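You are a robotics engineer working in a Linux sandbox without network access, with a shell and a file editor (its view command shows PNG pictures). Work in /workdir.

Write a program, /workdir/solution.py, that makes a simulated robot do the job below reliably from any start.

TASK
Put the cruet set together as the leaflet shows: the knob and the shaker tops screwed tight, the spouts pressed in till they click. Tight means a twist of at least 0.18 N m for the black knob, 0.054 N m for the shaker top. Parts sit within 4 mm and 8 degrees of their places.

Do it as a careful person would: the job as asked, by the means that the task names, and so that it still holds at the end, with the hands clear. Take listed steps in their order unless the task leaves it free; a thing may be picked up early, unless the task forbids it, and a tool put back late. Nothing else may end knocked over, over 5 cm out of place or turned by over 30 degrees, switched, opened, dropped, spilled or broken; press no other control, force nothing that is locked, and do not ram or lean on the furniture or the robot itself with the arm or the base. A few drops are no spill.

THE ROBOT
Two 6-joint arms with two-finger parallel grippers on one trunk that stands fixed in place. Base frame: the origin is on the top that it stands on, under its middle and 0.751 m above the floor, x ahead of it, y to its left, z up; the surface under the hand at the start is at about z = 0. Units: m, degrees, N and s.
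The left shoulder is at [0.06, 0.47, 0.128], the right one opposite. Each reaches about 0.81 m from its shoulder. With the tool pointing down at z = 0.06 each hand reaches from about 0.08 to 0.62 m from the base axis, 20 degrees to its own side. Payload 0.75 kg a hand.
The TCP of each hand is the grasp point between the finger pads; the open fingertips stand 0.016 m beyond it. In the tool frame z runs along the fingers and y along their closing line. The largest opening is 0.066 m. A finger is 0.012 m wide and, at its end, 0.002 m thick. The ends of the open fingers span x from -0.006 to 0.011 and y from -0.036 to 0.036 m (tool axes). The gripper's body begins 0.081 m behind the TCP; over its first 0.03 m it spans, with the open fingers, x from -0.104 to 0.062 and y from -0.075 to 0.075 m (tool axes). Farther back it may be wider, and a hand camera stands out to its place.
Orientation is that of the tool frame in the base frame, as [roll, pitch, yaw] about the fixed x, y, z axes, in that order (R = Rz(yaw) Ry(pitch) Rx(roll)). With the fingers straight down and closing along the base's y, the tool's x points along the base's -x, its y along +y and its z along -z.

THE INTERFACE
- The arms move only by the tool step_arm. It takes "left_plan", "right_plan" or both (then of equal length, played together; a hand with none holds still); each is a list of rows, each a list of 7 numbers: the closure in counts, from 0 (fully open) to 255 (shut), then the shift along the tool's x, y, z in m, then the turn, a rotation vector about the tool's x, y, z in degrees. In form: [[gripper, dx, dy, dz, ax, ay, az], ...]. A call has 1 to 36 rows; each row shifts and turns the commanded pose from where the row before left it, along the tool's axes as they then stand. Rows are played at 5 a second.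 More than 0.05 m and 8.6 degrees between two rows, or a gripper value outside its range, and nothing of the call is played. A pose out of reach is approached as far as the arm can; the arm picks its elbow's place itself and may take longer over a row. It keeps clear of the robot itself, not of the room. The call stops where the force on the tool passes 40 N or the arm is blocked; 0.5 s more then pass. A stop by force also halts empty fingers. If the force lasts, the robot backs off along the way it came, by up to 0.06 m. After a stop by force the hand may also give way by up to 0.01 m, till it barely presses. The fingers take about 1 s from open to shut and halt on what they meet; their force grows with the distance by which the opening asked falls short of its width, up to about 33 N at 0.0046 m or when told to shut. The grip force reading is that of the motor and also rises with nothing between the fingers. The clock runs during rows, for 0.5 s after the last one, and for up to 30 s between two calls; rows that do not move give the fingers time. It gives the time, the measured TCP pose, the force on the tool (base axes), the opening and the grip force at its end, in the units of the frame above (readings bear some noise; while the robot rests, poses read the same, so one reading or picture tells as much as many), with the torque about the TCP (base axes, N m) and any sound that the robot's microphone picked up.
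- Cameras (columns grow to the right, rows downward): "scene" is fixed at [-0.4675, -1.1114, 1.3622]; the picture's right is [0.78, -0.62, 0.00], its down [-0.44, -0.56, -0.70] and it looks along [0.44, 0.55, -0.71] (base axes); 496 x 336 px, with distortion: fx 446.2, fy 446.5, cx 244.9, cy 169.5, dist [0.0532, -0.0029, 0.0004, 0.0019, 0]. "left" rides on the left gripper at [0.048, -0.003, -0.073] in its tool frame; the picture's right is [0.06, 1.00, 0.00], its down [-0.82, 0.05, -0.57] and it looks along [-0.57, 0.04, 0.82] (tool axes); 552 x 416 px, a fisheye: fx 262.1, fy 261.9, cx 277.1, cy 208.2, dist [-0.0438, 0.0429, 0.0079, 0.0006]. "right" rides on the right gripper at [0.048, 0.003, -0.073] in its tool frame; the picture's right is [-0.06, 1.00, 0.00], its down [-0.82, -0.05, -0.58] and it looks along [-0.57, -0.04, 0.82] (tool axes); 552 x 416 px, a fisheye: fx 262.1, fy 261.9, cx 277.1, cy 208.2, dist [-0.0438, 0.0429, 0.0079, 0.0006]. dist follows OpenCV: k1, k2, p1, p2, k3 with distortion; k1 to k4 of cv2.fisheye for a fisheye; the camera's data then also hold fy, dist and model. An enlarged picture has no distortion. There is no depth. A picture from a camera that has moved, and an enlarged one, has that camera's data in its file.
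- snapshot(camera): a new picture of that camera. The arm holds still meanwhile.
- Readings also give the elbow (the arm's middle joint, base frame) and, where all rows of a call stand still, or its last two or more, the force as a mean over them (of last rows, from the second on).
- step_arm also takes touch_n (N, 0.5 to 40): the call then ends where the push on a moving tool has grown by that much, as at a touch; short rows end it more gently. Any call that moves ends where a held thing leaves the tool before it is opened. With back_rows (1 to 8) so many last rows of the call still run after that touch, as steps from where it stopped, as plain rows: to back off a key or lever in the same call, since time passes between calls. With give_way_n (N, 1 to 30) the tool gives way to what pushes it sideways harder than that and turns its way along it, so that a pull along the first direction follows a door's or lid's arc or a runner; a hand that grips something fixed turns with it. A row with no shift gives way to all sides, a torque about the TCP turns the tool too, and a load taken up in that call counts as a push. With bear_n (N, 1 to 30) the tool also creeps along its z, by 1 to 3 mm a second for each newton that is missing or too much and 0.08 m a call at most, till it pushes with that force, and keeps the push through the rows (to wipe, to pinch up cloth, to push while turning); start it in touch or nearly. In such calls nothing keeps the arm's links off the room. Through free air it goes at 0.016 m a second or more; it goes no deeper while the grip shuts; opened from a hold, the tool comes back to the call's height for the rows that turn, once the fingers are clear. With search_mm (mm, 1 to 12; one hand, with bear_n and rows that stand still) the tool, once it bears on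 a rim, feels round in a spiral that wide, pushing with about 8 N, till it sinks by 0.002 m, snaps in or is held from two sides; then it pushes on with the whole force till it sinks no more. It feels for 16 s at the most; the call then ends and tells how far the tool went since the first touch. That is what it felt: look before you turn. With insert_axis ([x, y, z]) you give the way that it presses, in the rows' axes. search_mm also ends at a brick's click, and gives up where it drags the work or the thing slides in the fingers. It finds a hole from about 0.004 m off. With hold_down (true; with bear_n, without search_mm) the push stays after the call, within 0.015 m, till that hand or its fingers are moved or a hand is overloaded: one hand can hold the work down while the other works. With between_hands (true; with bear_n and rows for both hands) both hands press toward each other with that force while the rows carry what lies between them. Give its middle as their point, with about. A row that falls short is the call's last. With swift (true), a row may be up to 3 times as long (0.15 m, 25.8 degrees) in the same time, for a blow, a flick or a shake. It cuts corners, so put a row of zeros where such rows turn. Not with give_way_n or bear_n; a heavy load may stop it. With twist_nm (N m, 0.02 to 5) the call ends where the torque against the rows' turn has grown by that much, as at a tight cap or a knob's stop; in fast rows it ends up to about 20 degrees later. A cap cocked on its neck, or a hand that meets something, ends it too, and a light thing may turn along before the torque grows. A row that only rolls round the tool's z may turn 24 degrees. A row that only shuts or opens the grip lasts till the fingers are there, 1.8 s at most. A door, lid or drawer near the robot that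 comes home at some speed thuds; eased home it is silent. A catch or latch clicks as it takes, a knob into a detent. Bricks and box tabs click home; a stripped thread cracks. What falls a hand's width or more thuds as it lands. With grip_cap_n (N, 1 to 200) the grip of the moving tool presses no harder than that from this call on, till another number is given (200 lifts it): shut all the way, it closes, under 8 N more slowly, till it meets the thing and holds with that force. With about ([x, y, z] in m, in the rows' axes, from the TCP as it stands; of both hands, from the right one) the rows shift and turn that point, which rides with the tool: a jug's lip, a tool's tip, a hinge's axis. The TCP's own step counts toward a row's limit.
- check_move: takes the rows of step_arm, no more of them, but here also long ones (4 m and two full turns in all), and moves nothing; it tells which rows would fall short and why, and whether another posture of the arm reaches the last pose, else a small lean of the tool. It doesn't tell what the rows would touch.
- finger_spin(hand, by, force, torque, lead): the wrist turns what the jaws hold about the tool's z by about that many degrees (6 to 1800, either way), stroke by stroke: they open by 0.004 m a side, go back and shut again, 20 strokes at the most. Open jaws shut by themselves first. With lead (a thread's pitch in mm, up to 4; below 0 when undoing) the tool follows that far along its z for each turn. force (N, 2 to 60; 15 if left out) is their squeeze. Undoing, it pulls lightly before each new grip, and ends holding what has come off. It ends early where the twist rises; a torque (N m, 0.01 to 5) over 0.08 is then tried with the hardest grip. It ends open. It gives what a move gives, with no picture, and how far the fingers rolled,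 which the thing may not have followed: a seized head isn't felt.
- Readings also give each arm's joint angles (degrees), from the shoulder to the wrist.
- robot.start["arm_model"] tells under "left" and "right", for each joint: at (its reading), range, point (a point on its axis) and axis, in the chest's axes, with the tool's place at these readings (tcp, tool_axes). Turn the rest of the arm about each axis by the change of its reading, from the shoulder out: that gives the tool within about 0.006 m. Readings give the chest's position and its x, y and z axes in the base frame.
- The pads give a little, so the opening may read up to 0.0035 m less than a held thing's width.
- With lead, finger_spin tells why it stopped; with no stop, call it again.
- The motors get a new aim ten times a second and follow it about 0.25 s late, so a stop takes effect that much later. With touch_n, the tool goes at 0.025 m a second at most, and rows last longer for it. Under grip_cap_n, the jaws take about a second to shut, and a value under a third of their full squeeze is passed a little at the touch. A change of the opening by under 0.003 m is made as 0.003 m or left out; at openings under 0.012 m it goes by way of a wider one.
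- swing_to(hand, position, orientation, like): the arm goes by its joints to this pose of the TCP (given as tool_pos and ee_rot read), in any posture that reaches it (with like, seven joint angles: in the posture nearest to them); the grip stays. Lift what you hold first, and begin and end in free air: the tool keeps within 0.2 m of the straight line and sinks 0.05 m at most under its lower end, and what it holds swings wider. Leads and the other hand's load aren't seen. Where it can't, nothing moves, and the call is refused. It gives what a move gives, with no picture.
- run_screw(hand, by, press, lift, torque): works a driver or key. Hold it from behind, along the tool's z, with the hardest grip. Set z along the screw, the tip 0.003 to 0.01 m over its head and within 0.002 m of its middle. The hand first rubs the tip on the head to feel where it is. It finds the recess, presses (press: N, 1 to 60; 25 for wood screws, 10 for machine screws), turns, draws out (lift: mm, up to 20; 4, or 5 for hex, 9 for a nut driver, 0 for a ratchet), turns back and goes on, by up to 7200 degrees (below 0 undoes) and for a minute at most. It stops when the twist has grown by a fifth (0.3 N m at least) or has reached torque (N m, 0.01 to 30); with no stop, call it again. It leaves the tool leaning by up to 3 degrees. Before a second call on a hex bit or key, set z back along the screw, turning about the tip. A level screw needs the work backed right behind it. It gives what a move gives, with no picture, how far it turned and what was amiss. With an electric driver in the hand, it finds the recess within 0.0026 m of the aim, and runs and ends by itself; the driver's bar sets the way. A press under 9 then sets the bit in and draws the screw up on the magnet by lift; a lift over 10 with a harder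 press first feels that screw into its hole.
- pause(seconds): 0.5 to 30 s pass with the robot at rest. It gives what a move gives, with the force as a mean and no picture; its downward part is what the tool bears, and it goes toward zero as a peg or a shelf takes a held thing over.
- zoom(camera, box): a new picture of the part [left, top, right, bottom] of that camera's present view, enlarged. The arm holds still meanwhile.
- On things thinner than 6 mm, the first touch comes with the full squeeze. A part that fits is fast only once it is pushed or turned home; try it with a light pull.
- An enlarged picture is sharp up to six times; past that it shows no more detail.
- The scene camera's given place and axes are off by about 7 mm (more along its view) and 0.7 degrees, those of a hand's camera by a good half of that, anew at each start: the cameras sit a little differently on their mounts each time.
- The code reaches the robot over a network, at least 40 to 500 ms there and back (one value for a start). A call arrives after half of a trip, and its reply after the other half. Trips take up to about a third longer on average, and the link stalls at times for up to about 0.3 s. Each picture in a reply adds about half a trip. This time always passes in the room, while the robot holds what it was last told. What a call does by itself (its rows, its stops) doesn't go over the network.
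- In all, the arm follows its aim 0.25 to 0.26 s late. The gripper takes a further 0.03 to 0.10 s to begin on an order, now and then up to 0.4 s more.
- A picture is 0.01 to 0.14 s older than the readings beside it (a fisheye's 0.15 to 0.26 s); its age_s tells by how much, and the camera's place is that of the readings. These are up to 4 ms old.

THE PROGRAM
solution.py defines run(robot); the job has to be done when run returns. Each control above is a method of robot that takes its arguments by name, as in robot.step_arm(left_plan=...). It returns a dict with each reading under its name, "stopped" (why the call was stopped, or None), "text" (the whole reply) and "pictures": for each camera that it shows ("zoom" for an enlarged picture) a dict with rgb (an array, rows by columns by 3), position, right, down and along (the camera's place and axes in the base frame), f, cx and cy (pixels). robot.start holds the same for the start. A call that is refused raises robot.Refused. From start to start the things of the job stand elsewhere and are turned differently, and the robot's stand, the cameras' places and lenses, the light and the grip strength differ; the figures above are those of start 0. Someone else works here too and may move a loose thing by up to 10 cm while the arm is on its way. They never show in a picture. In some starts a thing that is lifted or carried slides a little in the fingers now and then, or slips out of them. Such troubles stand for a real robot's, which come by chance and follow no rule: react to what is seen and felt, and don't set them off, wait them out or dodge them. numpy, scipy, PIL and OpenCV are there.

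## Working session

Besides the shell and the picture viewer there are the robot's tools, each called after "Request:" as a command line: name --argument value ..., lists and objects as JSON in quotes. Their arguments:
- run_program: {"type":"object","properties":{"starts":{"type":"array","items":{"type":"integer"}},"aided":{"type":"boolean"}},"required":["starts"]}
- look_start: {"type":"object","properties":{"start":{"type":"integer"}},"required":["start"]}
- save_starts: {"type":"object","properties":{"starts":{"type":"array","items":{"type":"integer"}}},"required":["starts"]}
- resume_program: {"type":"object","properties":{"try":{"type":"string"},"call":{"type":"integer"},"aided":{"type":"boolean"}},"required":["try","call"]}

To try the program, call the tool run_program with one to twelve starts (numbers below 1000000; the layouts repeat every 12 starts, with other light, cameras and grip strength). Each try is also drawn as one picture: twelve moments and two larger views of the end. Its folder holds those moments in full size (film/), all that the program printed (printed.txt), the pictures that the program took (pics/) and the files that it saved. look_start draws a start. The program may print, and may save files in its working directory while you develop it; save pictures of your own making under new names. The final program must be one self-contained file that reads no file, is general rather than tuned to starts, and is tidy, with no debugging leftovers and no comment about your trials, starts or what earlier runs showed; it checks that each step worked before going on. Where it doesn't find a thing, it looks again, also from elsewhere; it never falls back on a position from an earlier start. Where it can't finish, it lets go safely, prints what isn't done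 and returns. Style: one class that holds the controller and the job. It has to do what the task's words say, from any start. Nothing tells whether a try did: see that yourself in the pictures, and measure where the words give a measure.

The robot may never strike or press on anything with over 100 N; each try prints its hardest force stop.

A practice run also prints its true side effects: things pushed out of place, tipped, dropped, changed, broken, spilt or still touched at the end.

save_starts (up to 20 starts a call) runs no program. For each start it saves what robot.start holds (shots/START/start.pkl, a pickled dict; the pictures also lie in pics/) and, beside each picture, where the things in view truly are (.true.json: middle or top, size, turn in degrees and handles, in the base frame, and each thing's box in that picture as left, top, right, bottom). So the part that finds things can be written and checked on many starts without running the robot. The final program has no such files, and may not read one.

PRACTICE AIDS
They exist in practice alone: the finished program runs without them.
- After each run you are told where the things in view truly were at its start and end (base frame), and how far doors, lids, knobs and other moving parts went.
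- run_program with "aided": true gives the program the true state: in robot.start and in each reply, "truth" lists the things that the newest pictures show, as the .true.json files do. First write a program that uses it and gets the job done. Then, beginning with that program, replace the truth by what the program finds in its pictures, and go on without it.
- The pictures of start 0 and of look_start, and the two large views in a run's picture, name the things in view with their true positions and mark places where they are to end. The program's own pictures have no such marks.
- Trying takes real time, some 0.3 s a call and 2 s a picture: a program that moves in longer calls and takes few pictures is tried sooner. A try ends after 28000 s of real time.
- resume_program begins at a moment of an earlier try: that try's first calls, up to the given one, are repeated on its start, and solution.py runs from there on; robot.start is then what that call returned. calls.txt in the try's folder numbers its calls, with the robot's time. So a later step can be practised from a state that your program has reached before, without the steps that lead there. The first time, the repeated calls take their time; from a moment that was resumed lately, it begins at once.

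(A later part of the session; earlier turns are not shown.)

```bash
cd /workdir && cat src/b_motion.py
```

```text
class Setback(Exception):
    """A step went wrong in a way that calls for another look and another try."""


class CruetAssembler:
    """Controller for both arms, and the assembly job."""

    def __init__(self, robot):
        self.robot = robot
        self.reply = robot.start
        self.random = np.random.default_rng(0)
        self.things = {}
        self.fixtures = []
        self.views = []
        self.arms = [Record(name=hand, nominal=NOMINAL[hand], mount=(CAMERA_PLACE[hand], turn(CAMERA_TURN[hand])),
                            drift=np.zeros((6, 2)), doubt=np.tile(np.diag([(0.3 * DEG) ** 2, 0.1]), (6, 1, 1)),
                            closure=0, held=None, push=0.0) for hand in HANDS]
        for arm, other in zip(self.arms, self.arms[::-1]):
            arm.other = other
            self.set_errors(arm, np.zeros(len(ERROR_SIZES)))
            self.take_readings(arm)
            self.lose_anchor(arm)
        for arm in self.arms:
            arm.lens = self.make_view(arm, robot.start["pictures"][arm.name])

    # ------------------------------------------------------------------ readings

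    def call(self, name, **arguments):
        reply = getattr(self.robot, name)(**arguments)
        if "left_tool_pos" in reply:
            self.reply = reply
            for arm in self.arms:
                self.take_readings(arm)
        return reply

    @staticmethod
    def reconcile(arm, angles, position, frame, weights):
        """Joint angles that agree best with rounded angles and a rounded TCP pose."""
        origin, attitude = forward(arm.nominal, angles)
        weights = np.repeat(weights, 3)
        gap = np.r_[position - origin, turn_vector(frame @ attitude.T)]
        rows = np.vstack([jacobian(arm.nominal, angles, origin) * weights[:, None], np.eye(6)])
        return angles + np.linalg.lstsq(rows, np.r_[gap * weights, np.zeros(6)], rcond=None)[0]

    def take_readings(self, arm):
        hand, reply = arm.name, self.reply
        angles = np.delete(reply[hand + "_joint angles"], 2) * DEG * JOINT_SIGNS[hand]
        frame = Rotation.from_euler("xyz", reply[hand + "_ee_rot"], degrees=True).as_matrix()
        arm.reading = self.reconcile(arm, angles, reply[hand + "_tool_pos"], frame, [6.0, 0.6])
        arm.opening = reply[hand + "_gripper_width"]
        self.carry_along(arm)

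    def carry_along(self, arm):
        if arm.held:
            position, frame = self.pose(arm)
            arm.held.thing.position, arm.held.thing.frame = position + frame @ arm.held.position, frame @ arm.held.frame

    def hold(self, arm, thing, seen):
        """Note that a hand has a thing, and where that is now."""
        position, frame = self.pose(arm)
        arm.held = Record(thing=thing, position=(seen.position - position) @ frame, frame=frame.T @ seen.frame)
        self.carry_along(arm)

    @staticmethod
    def joints(arm):
        return arm.reading + arm.errors[:6]

    def pose(self, arm):
        return forward(arm, self.joints(arm))

    # ------------------------------------------------------------------ servoing

    @staticmethod
    def servo_lag(arm, q):
        """Sag of each joint under gravity and the tool's downward push, and half its friction band."""
        position, frame, axes, points = arm_frames(arm, q)
        masses = LINK_MASSES + ((arm.held.thing.shape.mass if arm.held else 0) - arm.push / 9.81,)
        centres = (points[2], points[3], points[3] + 0.1 * frame[:, 2], position)
        torque = sum(-9.81 * mass * np.cross(axes, centre - points)[:, 2] * (np.arange(6) < carriers)
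                     for mass, centre, carriers in zip(masses, centres, (2, 3, 6, 6)))
        sag = torque / STIFFNESS
        return sag, FRICTION + LOAD_FRICTION * abs(sag)

    def command_for(self, arm, reading):
        sag, band = self.servo_lag(arm, reading)
        return reading - sag - arm.drift[:, 0] + arm.direction * band * (1 + arm.drift[:, 1])

    def learn_lag(self, arm, travelled):
        """Kalman update of each joint's offset and friction from where it came to rest."""
        surprise = self.command_for(arm, arm.reading) - arm.command
        row = np.stack([np.ones(6), -arm.direction * self.servo_lag(arm, arm.reading)[1]], 1)
        arm.doubt[:, 0, 0] += (0.25 * DEG) ** 2 * min(1.0, 0.08 + travelled / (15 * DEG))
        spread = apply(arm.doubt, row)
        gain = spread / (dot(row, spread) + (0.13 * DEG) ** 2)[:, None]
        arm.drift += gain * np.clip(surprise, -DEG, DEG)[:, None]
        arm.drift[:, 1] = np.clip(arm.drift[:, 1], -0.7, 1.0)
        arm.doubt -= gain[:, :, None] * spread[:, None, :]

    def lose_anchor(self, arm):
        """The robot has changed the commanded pose by itself: estimate it."""
        arm.direction, arm.push = np.zeros(6), 0.0
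        arm.command = self.command_for(arm, arm.reading)
        arm.anchored = False

    def anchor(self, arm):
        """Make the commanded pose known again; only in free air."""
        if arm.anchored:
            return
        position, frame = forward(arm.nominal, arm.command)
        angles = Rotation.from_matrix(frame).as_euler("xyz", degrees=True)
        try:
            self.call("swing_to", hand=arm.name, position=position.tolist(), orientation=angles.tolist(),
                      like=list(self.reply[arm.name + "_joint angles"]))
        except self.robot.Refused:
            return
        arm.anchored = True
        arm.drift[:, 0] = 0
        arm.doubt[:, 0, 0] = (0.3 * DEG) ** 2

    def rows_for(self, arm, path, push):
        """step_arm rows that take the true joints along a path, allowing for sag and friction."""
        rows, expected = [], arm.reading
        for q in path:
            arm.push += np.clip(push - arm.push, -2 * PUSH_RATE, PUSH_RATE)
            move = q - arm.errors[:6] - expected
            moving = abs(move) > 0.05 * DEG
            arm.direction = np.where(moving, np.sign(move), arm.direction)
            expected = expected + move * moving
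            command = self.command_for(arm, expected)
            for pieces in itertools.count(1):
                positions, frames = forward(arm.nominal, np.linspace(arm.command, command, pieces + 1))
                back = np.swapaxes(frames[:-1], 1, 2)
                shifts, turns = apply(back, np.diff(positions, axis=0)), turn_vector(back @ frames[1:]) / DEG
                if norm(shifts).max() < 0.049 and norm(turns).max() < 8.5:
                    break
            rows += [[arm.closure] + row for row in np.hstack([shifts, turns]).tolist()]
            arm.command = command
        return rows

    def send(self, arm, rows, **options):
        """Play rows; tells whether all of them ran."""
        for first in range(0, len(rows), 36):
            reply = self.call("step_arm", **{arm.name + "_plan": rows[first:first + 36]}, **options)
            if reply["stopped"] or "out of reach" in reply["text"]:
                self.lose_anchor(arm)
                return False
        return True

    @staticmethod
    def still_rows(arm, count):
        return [[arm.closure] + [0.0] * 6] * count

    def follow(self, arm, path, free=True, push=0.0):
        """Move along true joint angles, pushing down with so many newtons; in free air the servo model learns."""
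        start = arm.reading
        if not self.send(arm, self.rows_for(arm, path, push) + self.still_rows(arm, 1)):
            raise Setback("the %s arm was stopped: %s" % (arm.name, self.reply["stopped"]))
        if free:
            self.learn_lag(arm, abs(arm.reading - start)[:5].max())

    def straight_path(self, arm, position, frame, step, start=None):
        """Joint path along a straight line of the TCP."""
        origin, attitude = start or self.pose(arm)
        twist = turn_vector(frame @ attitude.T)
        count = int(max(norm(position - origin) / step, norm(twist) / (5 * DEG))) + 1
        share = np.arange(1, count + 1)[:, None] / count
        path, slack = inverse(arm, origin + share * (position - origin), turn(share * twist) @ attitude)
        if slack.min() < -6 * DEG or path[:, 2].min() < 14 * DEG:
            raise Setback("the %s arm cannot move straight there" % arm.name)
        return path

    def move_straight(self, arm, position, frame=None, step=0.012, free=True):
        frame = self.pose(arm)[1] if frame is None else frame
        self.follow(arm, self.straight_path(arm, position, frame, step), free)

    def set_opening(self, arm, width, **options):
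        arm.closure = int(round(255 * np.clip(1 - width / FULL_OPENING, 0, 1)))
        return self.send(arm, self.still_rows(arm, 2), **options)

    # ------------------------------------------------------------------ obstacles and paths

    def scenery(self, without=()):
        """Solids of everything that stands in the room."""
        things = [placed_solids(thing.shape.solids, thing.position, thing.frame)
                  for name, thing in self.things.items() if name not in without]
        return np.vstack([ROBOT_SOLIDS] + self.fixtures + things)

    def arm_solids(self, arm, q=None):
        position, frame, _, points = arm_frames(arm, self.joints(arm) if q is None else q)
        return np.vstack([placed_solids(HAND_SOLIDS, position, frame),
                          rod_between(points[1], points[2], 0.05), rod_between(points[2], points[3], 0.04)])

    def obstacles(self, arm):
        return np.vstack([self.scenery([arm.held.thing.name] if arm.held else ()), self.arm_solids(arm.other)])

    @staticmethod
    def load_balls(held):
        balls = held.thing.shape.balls.copy()
        balls[:, :3] = held.position + balls[:, :3] @ held.frame.T
        return balls

    def moving_balls(self, arm):
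        balls = hand_balls(arm.opening)
        return np.vstack([balls, self.load_balls(arm.held)]) if arm.held else balls

    @staticmethod
    def clearance(arm, q, balls, solids, limit=0.03):
        """Least distance from the hand's balls and the forearm to the solids, or from the wrist to the waist's axis."""
        position, frame, _, points = arm_frames(arm, q)
        centres = position[..., None, :] + balls[:, :3] @ np.swapaxes(frame, -1, -2)
        gaps = np.full(centres.shape[:-1], float(limit))
        for group in (balls[:, 3] <= 0.016, balls[:, 3] > 0.016):
            if group.any():
                radii = balls[group, 3]
                gaps[..., group] = distance_to(solids, centres[..., group, :], limit + radii.max()) - radii
        elbow, wrist = points[..., 2:3, :], points[..., 3:4, :]
        forearm = wrist + np.linspace(0.15, 1, 6)[:, None] * (elbow - wrist)
        forearm_gap = distance_to(solids, forearm, limit + 0.035) - 0.035
        bulky = (balls[:, 2] > -0.13) & (balls[:, 3] > 0.012)
        offset, back = centres[..., bulky, :] - wrist, unit(elbow - wrist)
        own_gap = norm(offset - np.maximum(dot(offset, back), 0)[..., None] * back) - balls[bulky, 3] - 0.02
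        overhead_gap = dot(wrist - arm.shoulder, heading(q[..., :1])) - 0.05
        return np.minimum(np.concatenate([gaps, forearm_gap, 3 * own_gap, overhead_gap], -1).min(-1), limit)

    @staticmethod
    def paced(arm, postures, steps):
        """Postures for rows along a dense path: no longer than the steps there, and easing in and out."""
        positions, frames = forward(arm, postures)
        turned = norm(turn_vector(np.swapaxes(frames[:-1], 1, 2) @ frames[1:]))
        effort = np.maximum.reduce([norm(np.diff(positions, axis=0)), turned * 0.25,
                                    abs(np.diff(postures, axis=0)).max(1) * 0.2])
        way = np.r_[0, np.cumsum(effort / steps + 1e-9)]
        speeds = np.r_[0.5, np.ones(int(way[-1])), 0.6, 0.25]
        marks = np.cumsum(speeds) / speeds.sum() * way[-1]
        return np.stack([np.interp(marks, way, column) for column in postures.T], 1)

    def joint_path(self, arm, corners, step):
        """Evenly spaced postures along straight joint moves."""
        legs = [np.linspace(a, b, 30, endpoint=False) for a, b in zip(corners, corners[1:])]
        return self.paced(arm, np.vstack(legs + [corners[-1]]), step)

    @staticmethod
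    def shifted(arm, q, shift):
        """A posture with the hand shifted: straight if the arm can, else raised by the shoulder."""
        position, frame = forward(arm, q)
        moved, slack = inverse(arm, position + shift, frame)
        if slack > 0 and abs(moved - q).max() < 70 * DEG:
            return moved
        reach = max(norm((position - arm.shoulder)[:2]), 0.25)
        return np.maximum(q - np.eye(6)[1] * norm(shift) / reach, JOINT_LOW)

    def route_choices(self, arm, start, goal, plain):
        """Corners of ways between two postures: first plain ones over the top, then random ones."""
        for up, down in sorted(itertools.product((0, 0.05, 0.11, 0.19), repeat=2), key=sum) * plain:
            yield [start, self.shifted(arm, start, up * UP), self.shifted(arm, goal, down * UP), goal]
        backs = -forward(arm, np.array([start, goal]))[1][:, :, 2]
        for _ in range(100):
            ways = unit(UP + backs * self.random.uniform(0, 1.5, (2, 1)) + self.random.normal(0, 0.35, (2, 3)))
            out, down = ways * self.random.uniform(0.02, 0.15, (2, 1))
            middle = start + self.random.uniform(0.2, 0.8, 6) * (goal - start) + self.random.normal(0, 12 * DEG, 6)
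            middle = np.clip(self.shifted(arm, middle, self.random.uniform(0.05, 0.25) * UP), JOINT_LOW, JOINT_HIGH)
            yield [start, self.shifted(arm, start, out), middle, self.shifted(arm, goal, down), goal]

    def find_route(self, arm, goal, margin, plain=True):
        """The first way to a posture that keeps the margin, else the roomiest; its room is 1 at the margin and 0 at the least."""
        start, balls, solids = self.joints(arm), self.moving_balls(arm), self.obstacles(arm)
        ends = self.clearance(arm, np.array([start, goal]), balls, solids, margin) - 1.5 * MM
        tips, best = forward(arm, np.array([start, goal]))[0], Record(room=-np.inf)
        for corners in self.route_choices(arm, start, goal, plain):
            path = self.joint_path(arm, corners, 0.01)
            away = np.maximum(norm(forward(arm, path)[0][:, None] - tips), 0.1 * norm(path[:, None] - [start, goal]))
            least = np.minimum((ends + 0.04 * away).min(1), 0.006)
            wanted = np.minimum((ends + 0.15 * away).min(1), margin - 1e-6)
            room = ((self.clearance(arm, path, balls, solids, margin) - least) / (wanted - least + 1e-5)).min()
            if room > best.room:
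                best = Record(room=room, corners=corners)
            if room >= 1:
                break
        return best

    def drive(self, arm, corners, step):
        """Follow a way through free air, more slowly where it is narrow."""
        path = np.vstack([corners[0], self.joint_path(arm, corners, 0.005)])
        gaps = self.clearance(arm, path, self.moving_balls(arm), self.obstacles(arm))
        steps = np.clip(1.3 * ndimage.minimum_filter1d(gaps, 7), 0.007, step)
        self.anchor(arm)
        self.follow(arm, self.paced(arm, path, ndimage.uniform_filter1d(steps, 5)[1:]))

    @staticmethod
    def rest_posture(arm):
        side = SIDE[arm.name]
        return inverse(arm, np.array([0.3, 0.42 * side, 0.3]), tool_frame(-0.7 * side, 0.15))[0]

    def travel(self, arm, goal, margin=0.025, step=0.033):
        """Go to a posture round all that is known, moving the other arm away if need be."""
        for plain in (True, False, False):
            route, other = self.find_route(arm, goal, margin, plain), arm.other
            crowded = self.clearance(arm, self.joint_path(arm, route.corners, 0.02), self.moving_balls(arm), self.arm_solids(other))
            if (crowded.min() < 0.02 or route.room < 0.7) and not other.held:
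                aside = self.find_route(other, self.rest_posture(other), margin)
                if aside.room > 0 and norm(self.joints(other) - aside.corners[-1]) > 5 * DEG:
                    self.drive(other, aside.corners, step)
                    route = self.find_route(arm, goal, margin, plain)
            if route.room > 0:
                try:
                    return self.drive(arm, route.corners, step)
                except Setback:
                    if self.reply["stopped"]:
                        raise
        raise Setback("no free way for the %s arm" % arm.name)

    # ------------------------------------------------------------------ pictures

    @staticmethod
    def picture_frame(picture):
        left, _, right = np.linalg.svd(np.array([picture["right"], picture["down"], picture["along"]]).T)
        return left @ right

    def make_view(self, arm, picture):
        place, attitude = arm.mount
        frame = self.picture_frame(picture) @ attitude.T
        reading = self.reconcile(arm, arm.reading, picture["position"] - frame @ place, frame, [8.0, 3.0])
        view = Record(arm=arm, rgb=picture["rgb"], size=picture["rgb"].shape[1::-1], reading=reading, slack=scatter(1.5),
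                      focal=np.array([picture["f"], picture.get("fy", picture["f"])]),
                      middle=np.array([picture["cx"], picture["cy"]]),
                      dist=np.r_[picture["dist"][::-1], 1] if picture.get("model") == "fisheye" else None,
                      postures=[(each, each.reading, each.opening) for each in self.arms])
        view.centre, view.frame = self.camera_pose(arm, view.reading)
        return view

    def snapshot(self, arm):
        return self.make_view(arm, self.call("snapshot", camera=arm.name)["pictures"][arm.name])

    def preview(self, arm, q):
        """The camera's view from a posture, without a picture."""
        view = Record(**vars(arm.lens))
        view.postures = [(arm, q - arm.errors[:6], arm.opening), (arm.other, arm.other.reading, arm.other.opening)]
        view.centre, view.frame = self.camera_pose(arm, q - arm.errors[:6])
        return view

    def zoom(self, arm, centre, radius):
        """An enlarged picture of a ball in the room, or the whole picture if that does not fit."""
        lens = self.preview(arm, self.joints(arm))
        rim = project(lens, centre + radius * heading(np.arange(8) * np.pi / 4) @ frame_along(centre - lens.centre).T)
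        half = max(np.ptp(rim, axis=0).max() / 2, 46)
        if half > 150:
            return self.snapshot(arm)
        middle = np.clip((rim.min(0) + rim.max(0)) / 2, half, np.array(lens.size) - half)
        reply = self.call("zoom", camera=arm.name, box=np.r_[middle - half, middle + half].tolist())
        return self.make_view(arm, reply["pictures"]["zoom"])

    def go_and_see(self, arm, points, worth, solids, nearest=0.13):
        """Bring a camera to where it shows the points, from the direction of most worth."""
        count, target = 2500, points.mean(0)
        rise = np.arcsin(self.random.uniform(0.1, 1, (count, 1)))
        sights = heading(self.random.uniform(0, 2 * np.pi, count)) * np.cos(rise) + UP * np.sin(rise)
        distances = nearest + self.random.exponential(0.05, count)
        aims = frame_along(np.array([-0.25, 0, 1]) + self.random.normal(0, 0.14, (count, 3)))
        frames = frame_along(-sights) @ turn_about(2, self.random.uniform(0, 2 * np.pi, count)) @ np.swapaxes(aims, 1, 2)
        q, slack = inverse(arm, target + sights * distances[:, None] - frames @ (arm.mount[0] + arm.errors[6:9]), frames)
        merit = worth(sights) - 5 * distances - 0.12 * norm(q - self.joints(arm))
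        order = [k for k in np.argsort(-merit) if slack[k] > 2 * DEG]
        balls, obstacles = self.moving_balls(arm), self.obstacles(arm)
        for first in range(0, len(order), 60):
            batch = q[order[first:first + 60]]
            for goal in batch[self.clearance(arm, batch, balls, obstacles) > 0.02]:
                if self.unblocked(self.preview(arm, goal), points, solids).mean() > 0.8 and self.find_route(arm, goal, 0.02).room > 0.5:
                    self.travel(arm, goal, 0.02)
                    return True
        return False
```

```bash
cd /workdir && cat src/c_calib.py src/c_vision.py
```

```text
    # ------------------------------------------------------------------ self-calibration

    @staticmethod
    def set_errors(arm, errors):
        arm.errors = errors
        arm.shoulder, arm.tilt = arm.nominal.shoulder + errors[12:15], turn(np.r_[errors[15:], 0])

    @staticmethod
    def camera_pose(arm, reading):
        """Where a hand's camera truly is at a joint reading."""
        position, frame = forward(arm, reading + arm.errors[:6])
        return position + frame @ (arm.mount[0] + arm.errors[6:9]), frame @ arm.mount[1] @ turn(arm.errors[9:12])

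    def pose_sensitivity(self, views):
        """Refresh the views' poses; return their derivative by both arms' error terms."""
        slope = np.zeros((len(views), 6, 2, len(ERROR_SIZES)))
        for block, view in zip(slope, views):
            arm, own = view.arm, block[:, HANDS.index(view.arm.name)]
            view.centre, view.frame = self.camera_pose(arm, view.reading)
            q = view.reading + arm.errors[:6]
            own[:, :6] = jacobian(arm, q, view.centre)
            own[:3, 6:9], own[3:, 9:12] = forward(arm, q)[1], view.frame
            own[:3, 12:15], own[:, 15:] = np.eye(3), np.vstack([skew(arm.shoulder - view.centre), np.eye(3)])[:, :2]
        return slope.reshape(len(views), 6, -1)

    def correct_errors(self, step):
        for arm, part in zip(self.arms, step.reshape(2, -1)):
            self.set_errors(arm, arm.errors + part)

    @staticmethod
    def features(view):
        grey = cv2.cvtColor(view.rgb, cv2.COLOR_RGB2GRAY)
        grey = (np.sqrt(grey / 255.0) * 255).astype(np.uint8)
        sift = cv2.SIFT_create(1300, contrastThreshold=0.012, enable_precise_upscale=True)
        points, descriptors = sift.detectAndCompute(grey, None)
        pixels = np.array([point.pt for point in points])
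        rays = bearings(view, pixels)
        keep = rays[:, 2] > 0.35
        descriptors = np.sqrt(descriptors / (descriptors.sum(1, keepdims=True) + 1e-9))
        return pixels[keep], rays[keep], descriptors[keep]

    def match_views(self, views):
        """Feature rays, the view of each, and the index pairs that look alike."""
        found = [self.features(view) for view in views]
        first = np.cumsum([0] + [len(entry[0]) for entry in found])
        pairs = []
        for i, j in itertools.combinations(range(len(views)), 2):
            if norm(views[i].centre - views[j].centre) < 0.025:
                continue
            likeness = found[i][2] @ found[j][2].T
            a, b = np.arange(len(likeness)), likeness.argmax(1)
            best = likeness[a, b]
            keep = likeness.max(0)[b] == best
            likeness[a, b] = 0
            keep &= 1 - best < 0.68 * (1 - likeness.max(1))
            keep &= norm(found[i][0] - found[j][0][b]) > 8
            if keep.sum() >= 12:
                pairs.append(np.stack([first[i] + a[keep], first[j] + b[keep]], 1))
        owner = np.repeat(np.arange(len(views)), np.diff(first))
        return np.vstack([entry[1] for entry in found]), owner, np.vstack(pairs)

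    def fit_epipolar(self, views, rays, owner, pairs, prior):
        """Estimate the error terms from ray pairs; return which pairs agree."""
        i, j = owner[pairs.T]
        for scale in (0.1, 0.06, 0.04, 0.025, 0.015, 0.008, 0.005, 0.003, 0.003, 0.002):
            slope = self.pose_sensitivity(views)
            world = apply(np.array([view.frame for view in views])[owner], rays)
            centres = np.array([view.centre for view in views])
            a, b, base = world[pairs[:, 0]], world[pairs[:, 1]], centres[j] - centres[i]
            across_a, across_b, normal = np.cross(base, a), np.cross(base, b), np.cross(a, b)
            size = np.sqrt(dot(across_a, across_a) + dot(across_b, across_b))
            error = dot(across_a, b) / size
            rows = (np.einsum("nk,nkp->np", np.hstack([-normal, np.cross(across_b, a)]), slope[i])
                    + np.einsum("nk,nkp->np", np.hstack([normal, np.cross(b, across_a)]), slope[j]))
            rows /= size[:, None]
            weight = 1 / (1 + (error / scale) ** 2) ** 2 / (3 * scale) ** 2
            known = np.concatenate([arm.errors for arm in self.arms])
            self.correct_errors(-np.linalg.solve(rows.T @ (rows * weight[:, None]) + np.diag(prior),
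                                                 rows.T @ (weight * error) + prior * known))
        return abs(error) < 0.004

    def calibrate(self, views):
        """Bundle adjustment of joint offsets and camera mounts; returns the landmarks."""
        prior = np.tile(ERROR_SIZES, 2) ** -2
        rays, owner, pairs = self.match_views(views)
        pairs = pairs[self.fit_epipolar(views, rays, owner, pairs, prior)]
        links = coo_matrix((np.ones(len(pairs)), pairs.T), (len(rays), len(rays)))
        used = np.unique(pairs)
        track = np.unique(connected_components(links, directed=False)[1][used], return_inverse=True)[1]
        rays, owner, count, size = rays[used], owner[used], track.max() + 1, 6 * len(views)

        def total(index, values, length):
            sums = np.zeros((length,) + values.shape[1:])
            np.add.at(sums, index, values)
            return sums

        wobble = np.zeros((len(views), 6))
        prior = np.r_[prior, np.tile(np.repeat([0.3 * MM, 0.05 * DEG], 3), len(views)) ** -2]
        points = None
        for round_, scale in enumerate((0.006, 0.004, 0.003, 0.002, 0.002, 0.002, 0.002, 0.002, 0)):
            slope = np.hstack([self.pose_sensitivity(views).reshape(size, -1), np.eye(size)])
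            for view, shift in zip(views, wobble):
                view.centre, view.frame = view.centre + shift[:3], turn(shift[3:]) @ view.frame
            if not scale:
                break
            centres = np.array([view.centre for view in views])[owner]
            world = apply(np.array([view.frame for view in views])[owner], rays)
            across = np.swapaxes(frame_along(world)[..., :2], 1, 2)
            if points is None:
                square = np.swapaxes(across, 1, 2) @ across
                points = apply(np.linalg.inv(total(track, square, count) + 1e-9 * np.eye(3)),
                               total(track, apply(square, centres), count))
            offset = points[track] - centres
            depth = np.maximum(dot(offset, world), 0.02)
            error = apply(across, offset) / depth[:, None]
            weight = (depth > 0.05) / (1 + dot(error, error) / scale ** 2) ** 2 / scale ** 2
            by_point = (across - error[..., None] * world[:, None]) / depth[:, None, None]
            by_view = np.concatenate([-by_point, by_point @ skew(offset)], 2)
            point_rows = np.swapaxes(by_point, 1, 2) * weight[:, None, None]
            view_rows = np.swapaxes(by_view, 1, 2) * weight[:, None, None]
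            curvature = total(track, point_rows @ by_point, count) + np.eye(3)
            pull = total(track, apply(point_rows, error), count)
            if round_ >= 3:
                level = (norm(points[:, :2]) < 0.9) / (1 + (points[:, 2] / (2 * MM)) ** 2) ** 2 / MM ** 2
                curvature[:, 2, 2] += level
                pull[:, 2] += level * points[:, 2]
            spread = np.linalg.inv(curvature)
            mixed = total(track * len(views) + owner, view_rows @ by_point, count * len(views))
            mixed = mixed.reshape(count, size, 3)
            gain = mixed @ spread
            reduced = -np.tensordot(gain, mixed, ((0, 2), (0, 2)))
            for k, block in enumerate(total(owner, view_rows @ by_view, len(views))):
                reduced[6 * k:6 * k + 6, 6 * k:6 * k + 6] += block
            force = total(owner, apply(view_rows, error), len(views)).ravel() - apply(gain, pull).sum(0)
            known = np.concatenate([arm.errors for arm in self.arms] + [wobble.ravel()])
            information = slope.T @ reduced @ slope + np.diag(prior)
            step = -np.linalg.solve(information, slope.T @ force + prior * known)
            self.correct_errors(step[:-size])
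            wobble += step[-size:].reshape(-1, 6)
            points = points - apply(spread, pull + (slope @ step) @ mixed)
        for view in views:
            view.slack = scatter(0.3)
        agreeing = total(track, norm(error) < 0.003, count)
        return points[(agreeing >= 3) & (np.trace(spread, axis1=1, axis2=2) < (5 * MM) ** 2)]

    # ------------------------------------------------------------------ fitting shapes to pictures

    @staticmethod
    def pixel_size(view, point):
        """Width of a pixel at a point, in metres."""
        across = frame_along(point - view.centre)[:, :2].T * MM
        return MM / norm(project(view, point + across) - project(view, point)).mean()

    @staticmethod
    def tones(rgb):
        """Log brightness and two log colour ratios."""
        mix = np.array([[0.3, 0.5, 0.2], [1.0, -1.0, 0.0], [0.0, -1.0, 1.0]], np.float32)
        return np.log(rgb.astype(np.float32) + 10) @ mix.T

    @staticmethod
    def tint_match(view, tones, tint):
        """How much more pixels look like a tint than like the table or the boards, from 0 to 1."""
        def likeness(name):
            offset = (tones - view.arm.light - TINTS[name][0]) / TINTS[name][1]
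            return 1 / (1 + dot(offset, offset) / 8) ** 4

        own = likeness(tint)
        return own / (own + likeness("table") + likeness("board") * (tint != "board") + 0.07)

    @staticmethod
    def sample(image, pixels):
        pixels = np.clip(pixels, -5, 2000).astype(np.float32)
        return cv2.remap(image, pixels[..., 0], pixels[..., 1], cv2.INTER_LINEAR, borderMode=cv2.BORDER_REPLICATE)

    @staticmethod
    def view_balls(view):
        """Balls of both arms as they stood when a picture was taken."""
        found = []
        for arm, reading, opening in view.postures:
            position, frame, _, points = arm_frames(arm, reading + arm.errors[:6])
            balls = hand_balls(opening)
            if arm is view.arm:
                balls = balls[:2 * len(FINGER_BALLS)]
            balls[:, :3] = position + balls[:, :3] @ frame.T
            links = np.vstack([np.linspace(points[1], points[2], 8), np.linspace(points[2], points[3], 8)[:-1]])
            found += [balls * [1, 1, 1, 1.15] + [0, 0, 0, MM], np.c_[links, np.full(len(links), 0.035)]]
        return np.vstack(found)

    def unblocked(self, view, points, solids):
        """Which points lie inside a picture with nothing known in front of them."""
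        pixels, offset = project(view, points), points - view.centre
        depth = norm(offset)
        rays = offset / depth[:, None]
        clear = ((pixels > 3) & (pixels < np.array(view.size) - 4)).all(1) & (rays @ view.frame[:, 2] > 0.42)
        if not clear.any():
            return clear
        balls = self.view_balls(view)
        towards = balls[:, :3] - view.centre
        along = rays @ towards.T
        covered = (dot(towards, towards) - along ** 2 < balls[:, 3] ** 2) & (along > 0) & (along < depth[:, None] + 2 * MM)
        clear &= ~covered.any(1)
        clear[clear] = ~hidden_by(solids, view.centre, points[clear])
        return clear

    def patch(self, view, centre, radius, step):
        """The picture redrawn on a square that faces the camera, with the points of that square."""
        axes = frame_along(centre - view.centre)
        marks = np.arange(-int(radius / step), int(radius / step) + 1) * step
        points = centre + marks[None, :, None] * axes[:, 0] + marks[:, None, None] * axes[:, 1]
        blur = 0.45 * step / self.pixel_size(view, centre)
        image = cv2.GaussianBlur(view.rgb, (0, 0), blur) if blur > 0.6 else view.rgb
        return self.tones(self.sample(image, project(view, points))), points, axes

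    @staticmethod
    def edge_directions(tones):
        """For each pixel the doubled angle of its edge, as a vector that is longer for a clearer edge."""
        smooth = cv2.GaussianBlur(tones, (0, 0), 0.7) * np.float32([1, 1.6, 1.6])
        gx, gy = (cv2.Sobel(smooth, -1, *order, scale=0.125) for order in ((1, 0), (0, 1)))
        power = dot(gx, gx) + dot(gy, gy)
        scale = 1 / (power + 0.35 * cv2.GaussianBlur(power, (0, 0), 2.0) + 0.02 ** 2)
        return np.dstack([(dot(gx, gx) - dot(gy, gy)) * scale, 2 * dot(gx, gy) * scale])

    def search(self, shape, centre, views, frames, span, solids, heights, count=3):
        """Best poses of a shape near a point, by edge and tint votes; its lowest point lies within heights."""
        step = shape.spacing / 2.2
        moves = ball_grid(span, 2 * step)
        slide = int(span / step) + 1
        total = np.zeros((len(frames), len(moves)), np.float32)
        for view in views:
            tones, square, axes = self.patch(view, centre, (shape.reach + span) * 1.15 + 4 * step, step)
            size, depth = len(square), norm(centre - view.centre)
            coarse = square[::4, ::4] + (view.centre - square[::4, ::4]) * (shape.reach * 0.6 / depth)
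            clear = self.unblocked(view, coarse.reshape(-1, 3), solids).reshape(coarse.shape[:2])
            if not clear.any():
                continue
            clear = np.kron(clear, np.ones((4, 4), np.float32))[2:, 2:]
            clear = np.pad(clear, (0, 2), "edge")[:size, :size]
            maps = np.dstack([self.edge_directions(tones), np.full((size, size), -0.2)]) * clear[..., None]
            tints = np.dstack([(self.tint_match(view, tones, tint) - 0.3) * clear for tint in shape.tints])

            def windows(image, points):
                local = (points + centre - view.centre) @ axes
                corner = np.rint(local[:, :2] / local[:, 2:] * depth / step).astype(int) + size // 2 - slide
                corner = np.clip(corner, 0, size - 2 * slide - 1)
                strips = np.lib.stride_tricks.sliding_window_view(image, (2 * slide + 1, 2 * slide + 1), (1, 2))
                return strips[:, corner[:, 1], corner[:, 0]].reshape(-1, (2 * slide + 1) ** 2)

            maps, tints = (np.ascontiguousarray(np.moveaxis(image, 2, 0), np.float32) for image in (maps, tints))
            eyes = (view.centre - centre) @ frames + shape.middle
            local = (moves + centre - view.centre) @ axes
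            cell = np.clip(np.rint(local[:, :2] / local[:, 2:] * depth / step).astype(int) + slide, 0, 2 * slide)
            cell = cell[:, 1] * (2 * slide + 1) + cell[:, 0]
            trust = min(1.0, 1.1 * MM / self.pixel_size(view, centre))
            for k, (points, tangents, weights) in enumerate(zip(*outline(shape, eyes))):
                shown = weights > 0
                along = tangents[shown] @ frames[k].T @ axes
                angle = 2 * np.arctan2(along[:, 1], along[:, 0])
                mix = np.float32([-np.cos(angle), -np.sin(angle), np.ones_like(angle)] * weights[shown])
                votes = mix.ravel() @ windows(maps, (points[shown] - shape.middle) @ frames[k].T)
                skin = shape.skin
                area = skin[:, 6] * dot(unit(eyes[k] - skin[:, :3]), skin[:, 3:6]) / (shape.spacing * TINT_BAND)
                skin, area = skin[area > 0], area[area > 0]
                mix = np.float32(area * (skin[:, 7] == np.arange(len(tints))[:, None]))
                votes += mix.ravel() @ windows(tints, (skin[:, :3] - shape.middle) @ frames[k].T)
                votes = cv2.dilate(votes.reshape(2 * slide + 1, -1), np.ones((3, 3)), iterations=int(slack_of(view) / step + 0.3))
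                total[k] += trust * votes.ravel()[cell]
        lowest = ((shape.hull - shape.middle) @ frames[:, 2].T).min(0)
        lowest = centre[2] + moves[:, 2] + lowest[:, None]
        total[(lowest < heights[0] - 1.5 * step) | (lowest > heights[1] + 1.5 * step)] = -1e6
        poses = []
        for _ in range(count):
            k, m = np.unravel_index(total.argmax(), total.shape)
            poses.append(Record(shape=shape, position=centre + moves[m] - frames[k] @ shape.middle, frame=frames[k]))
            axis = 2 if shape.turned else 0
            alike = frames[:, :, axis] @ frames[k, :, axis] > np.cos(25 * DEG)
            total[np.ix_(alike, norm(moves - moves[m]) < 6 * MM)] = -1e6
        return poses

    def find_edges(self, view, image, points, tangents, window, grain):
        """For outline samples: the direction across, the offset to the best edge, and its strength."""
        across = unit(np.cross(tangents, points - view.centre))
        pixels = project(view, points)
        side, ahead = ((project(view, points + grain * way) - pixels) for way in (across, tangents))
        half = int(2.2 * window / grain) + 2
        marks = np.arange(-half, half + 1)
        line = pixels[:, None] + marks[:, None] * side[:, None]
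        lines = [self.sample(image, line + k * ahead[:, None]).astype(np.float32) for k in (-2, -1, 0, 1, 2)]
        behind, tones, beyond = (self.tones(sum(part) / len(part)) * np.float32([1, 1.6, 1.6])
                                 for part in (lines[:2], lines, lines[3:]))
        change, askew = norm(tones[:, 2:] - tones[:, :-2]), norm(beyond - behind)[:, 2:-2]
        before, here, after = change[:, :-2], change[:, 1:-1], change[:, 2:]
        offsets = (marks[2:-2] + 0.5 * (after - before) / np.maximum(2 * here - before - after, 1e-6)) * grain
        strength = (here >= before) * (here > after) * here ** 2 / (here ** 2 + 0.06 ** 2 + 2 * askew ** 2 + 0.1 * change.max(1)[:, None] ** 2)
        best = np.arange(len(points)), (strength * np.exp(-0.5 * np.minimum((offsets / window) ** 2, 50))).argmax(1)
        return across, np.clip(offsets[best], -3 * window, 3 * window), np.minimum(1.15 * strength[best], 1)

    def seen_outline(self, thing, view, solids):
        """Points, tangents and weights of the part of a thing's outline that a picture should show."""
        eye = (view.centre - thing.position) @ thing.frame
        points, tangents, weights = (part[0] for part in outline(thing.shape, eye[None]))
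        points, shown = thing.position + points @ thing.frame.T, weights > 0
        shown[shown] = self.unblocked(view, points[shown], solids)
        return points[shown], tangents[shown] @ thing.frame.T, weights[shown]

    def edge_votes(self, thing, view, solids, span):
        """How well a thing's outline lies on a picture's edges for a square of shifts across the line of sight."""
        points, tangents, weights = self.seen_outline(thing, view, solids)
        if len(points) < 6:
            return np.zeros((1, 1), np.float32), np.zeros((1, 1, 3)), np.eye(3)[:, :2]
        middle = points.mean(0)
        pixel, axes = self.pixel_size(view, middle), frame_along(middle - view.centre)[:, :2]
        step = max(0.5 * MM, pixel, span / 16)
        marks = np.arange(-int(span / step), int(span / step) + 1) * step
        shifts = marks[:, None, None] * axes[:, 0] + marks[:, None] * axes[:, 1]
        small = cv2.resize(view.rgb, None, fx=pixel / step, fy=pixel / step, interpolation=cv2.INTER_AREA)
        pixels = (project(view, points[:, None] + shifts.reshape(-1, 3)) + 0.5) * pixel / step - 0.5
        along = project(view, points + MM * tangents) - project(view, points)
        angle = 2 * np.arctan2(along[:, 1], along[:, 0])
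        votes = -np.einsum("kn,nmk->m", np.array([np.cos(angle), np.sin(angle)]) * weights,
                           self.sample(self.edge_directions(self.tones(small)), pixels))
        return np.float32(np.maximum(votes, 0)).reshape(shifts.shape[:2]), shifts, axes / step

    def slide(self, thing, views, solids, span, prior):
        """The shift of a thing, and a further one for each picture, that lay its outline best on their edges."""
        moves = ball_grid(span, max(0.5 * MM, span / 10))
        total, found = np.zeros(len(moves)), []
        for view in views:
            votes, shifts, axes = self.edge_votes(thing, view, solids, span + 3 * slack_of(view))
            across = unit(axes.T)
            firmness = across.T @ np.linalg.inv(across @ view.slack @ across.T) @ across
            loose = cv2.dilate(votes, np.uint8(dot(shifts @ firmness, shifts) < 2.5))
            total += loose[tuple(np.clip(np.rint(moves @ axes).astype(int) + len(votes) // 2, 0, len(votes) - 1).T)]
            found.append((votes.ravel(), shifts.reshape(-1, 3), across.T @ across, firmness))
        move = moves[((total + 1) * np.exp(-0.02 * dot(moves @ prior[:3, :3], moves))).argmax()]
        extras = []
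        for votes, shifts, flatten, firmness in found:
            rest = shifts - move @ flatten
            extras.append(rest[((votes + 1) * np.exp(-0.05 * dot(rest @ firmness, rest))).argmax()] * (votes.size > 1))
        return move, extras

    def refine(self, thing, views, solids, window, prior=LOOSE, span=0.0):
        """Pull a thing's pose onto the edges in the pictures, each of which may be off by its slack.

        The prior is a 6 x 6 information matrix for shift and turn about the shape's middle.
        """
        moved, shifts = np.zeros(6), np.zeros((len(views), 3))
        if span or max(map(slack_of, views)) > MM:
            moved[:3], shifts = self.slide(thing, views, solids, span, prior)
        shape, frame, sights = thing.shape, thing.frame, []
        position, middle = thing.position + moved[:3], middle_of(thing) + moved[:3]
        for view, shift in zip(views, shifts):
            pixel = self.pixel_size(view, middle)
            grain = max(0.7 * pixel, 0.25 * MM)
            sights.append(Record(view=view, grain=grain, shift=shift, image=view.rgb if grain < 1.3 * pixel
                                 else cv2.GaussianBlur(view.rgb, (0, 0), 0.45 * grain / pixel)))
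        for round_ in range(8):
            information, pull = prior.copy(), -prior @ moved
            for sight in sights:
                view, reach = sight.view, max(window * 0.72 ** round_, 0.45 * MM, 1.1 * sight.grain)
                eye = (view.centre - position - sight.shift) @ frame
                points, tangents, weights = (part[0] for part in outline(shape, eye[None]))
                points, tangents = position + points @ frame.T, tangents @ frame.T
                if round_ in (0, 4):
                    sight.clear = weights > 0
                    sight.clear[sight.clear] = self.unblocked(view, points[sight.clear], solids)
                shown = sight.clear & (weights > 0)
                own, tug, sight.tally = np.zeros((6, 6)), np.zeros(6), (0, 0, 0)
                if shown.sum() >= 4:
                    across, offsets, strength = self.find_edges(view, sight.image, points[shown] + sight.shift,
                                                                tangents[shown], reach, sight.grain)
                    near = np.exp(-0.25 * (offsets / reach) ** 2)
                    rows = np.hstack([across, np.cross(points[shown] - middle, across)])
                    weighted = rows.T * weights[shown] * strength * near / (0.6 * MM + sight.grain) ** 2
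                    own, tug = weighted @ rows, weighted @ offsets
                    sight.tally = (weights[shown] @ (strength * near ** 2), weights[shown].sum(), weights.sum())
                firmness = np.linalg.inv(view.slack)
                sight.slack = np.linalg.inv(own[:3, :3] + firmness)
                taken = sight.slack @ (tug[:3] - firmness @ sight.shift)
                sight.shift, sight.follows = sight.shift + taken, sight.slack @ own[:3]
                information += own - own[:, :3] @ sight.follows
                pull += tug - own[:, :3] @ taken
            step = np.linalg.solve(information, pull)
            for sight in sights:
                sight.shift = sight.shift - sight.follows @ step
            moved += step
            middle, frame = middle + step[:3], turn(step[3:]) @ frame
            position = middle - frame @ shape.middle
        tally = np.array([sight.tally for sight in sights], float).reshape(-1, 3)
        return Record(shape=shape, position=position, frame=frame, spread=np.linalg.inv(information), tally=tally,
                      shifts=[(sight.shift, sight.slack) for sight in sights], support=tally[:, 0].sum() / (tally[:, 1].sum() + 3),
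                      sightings=(tally[:, 1] / (tally[:, 2] + 1e-9)).sum())
```

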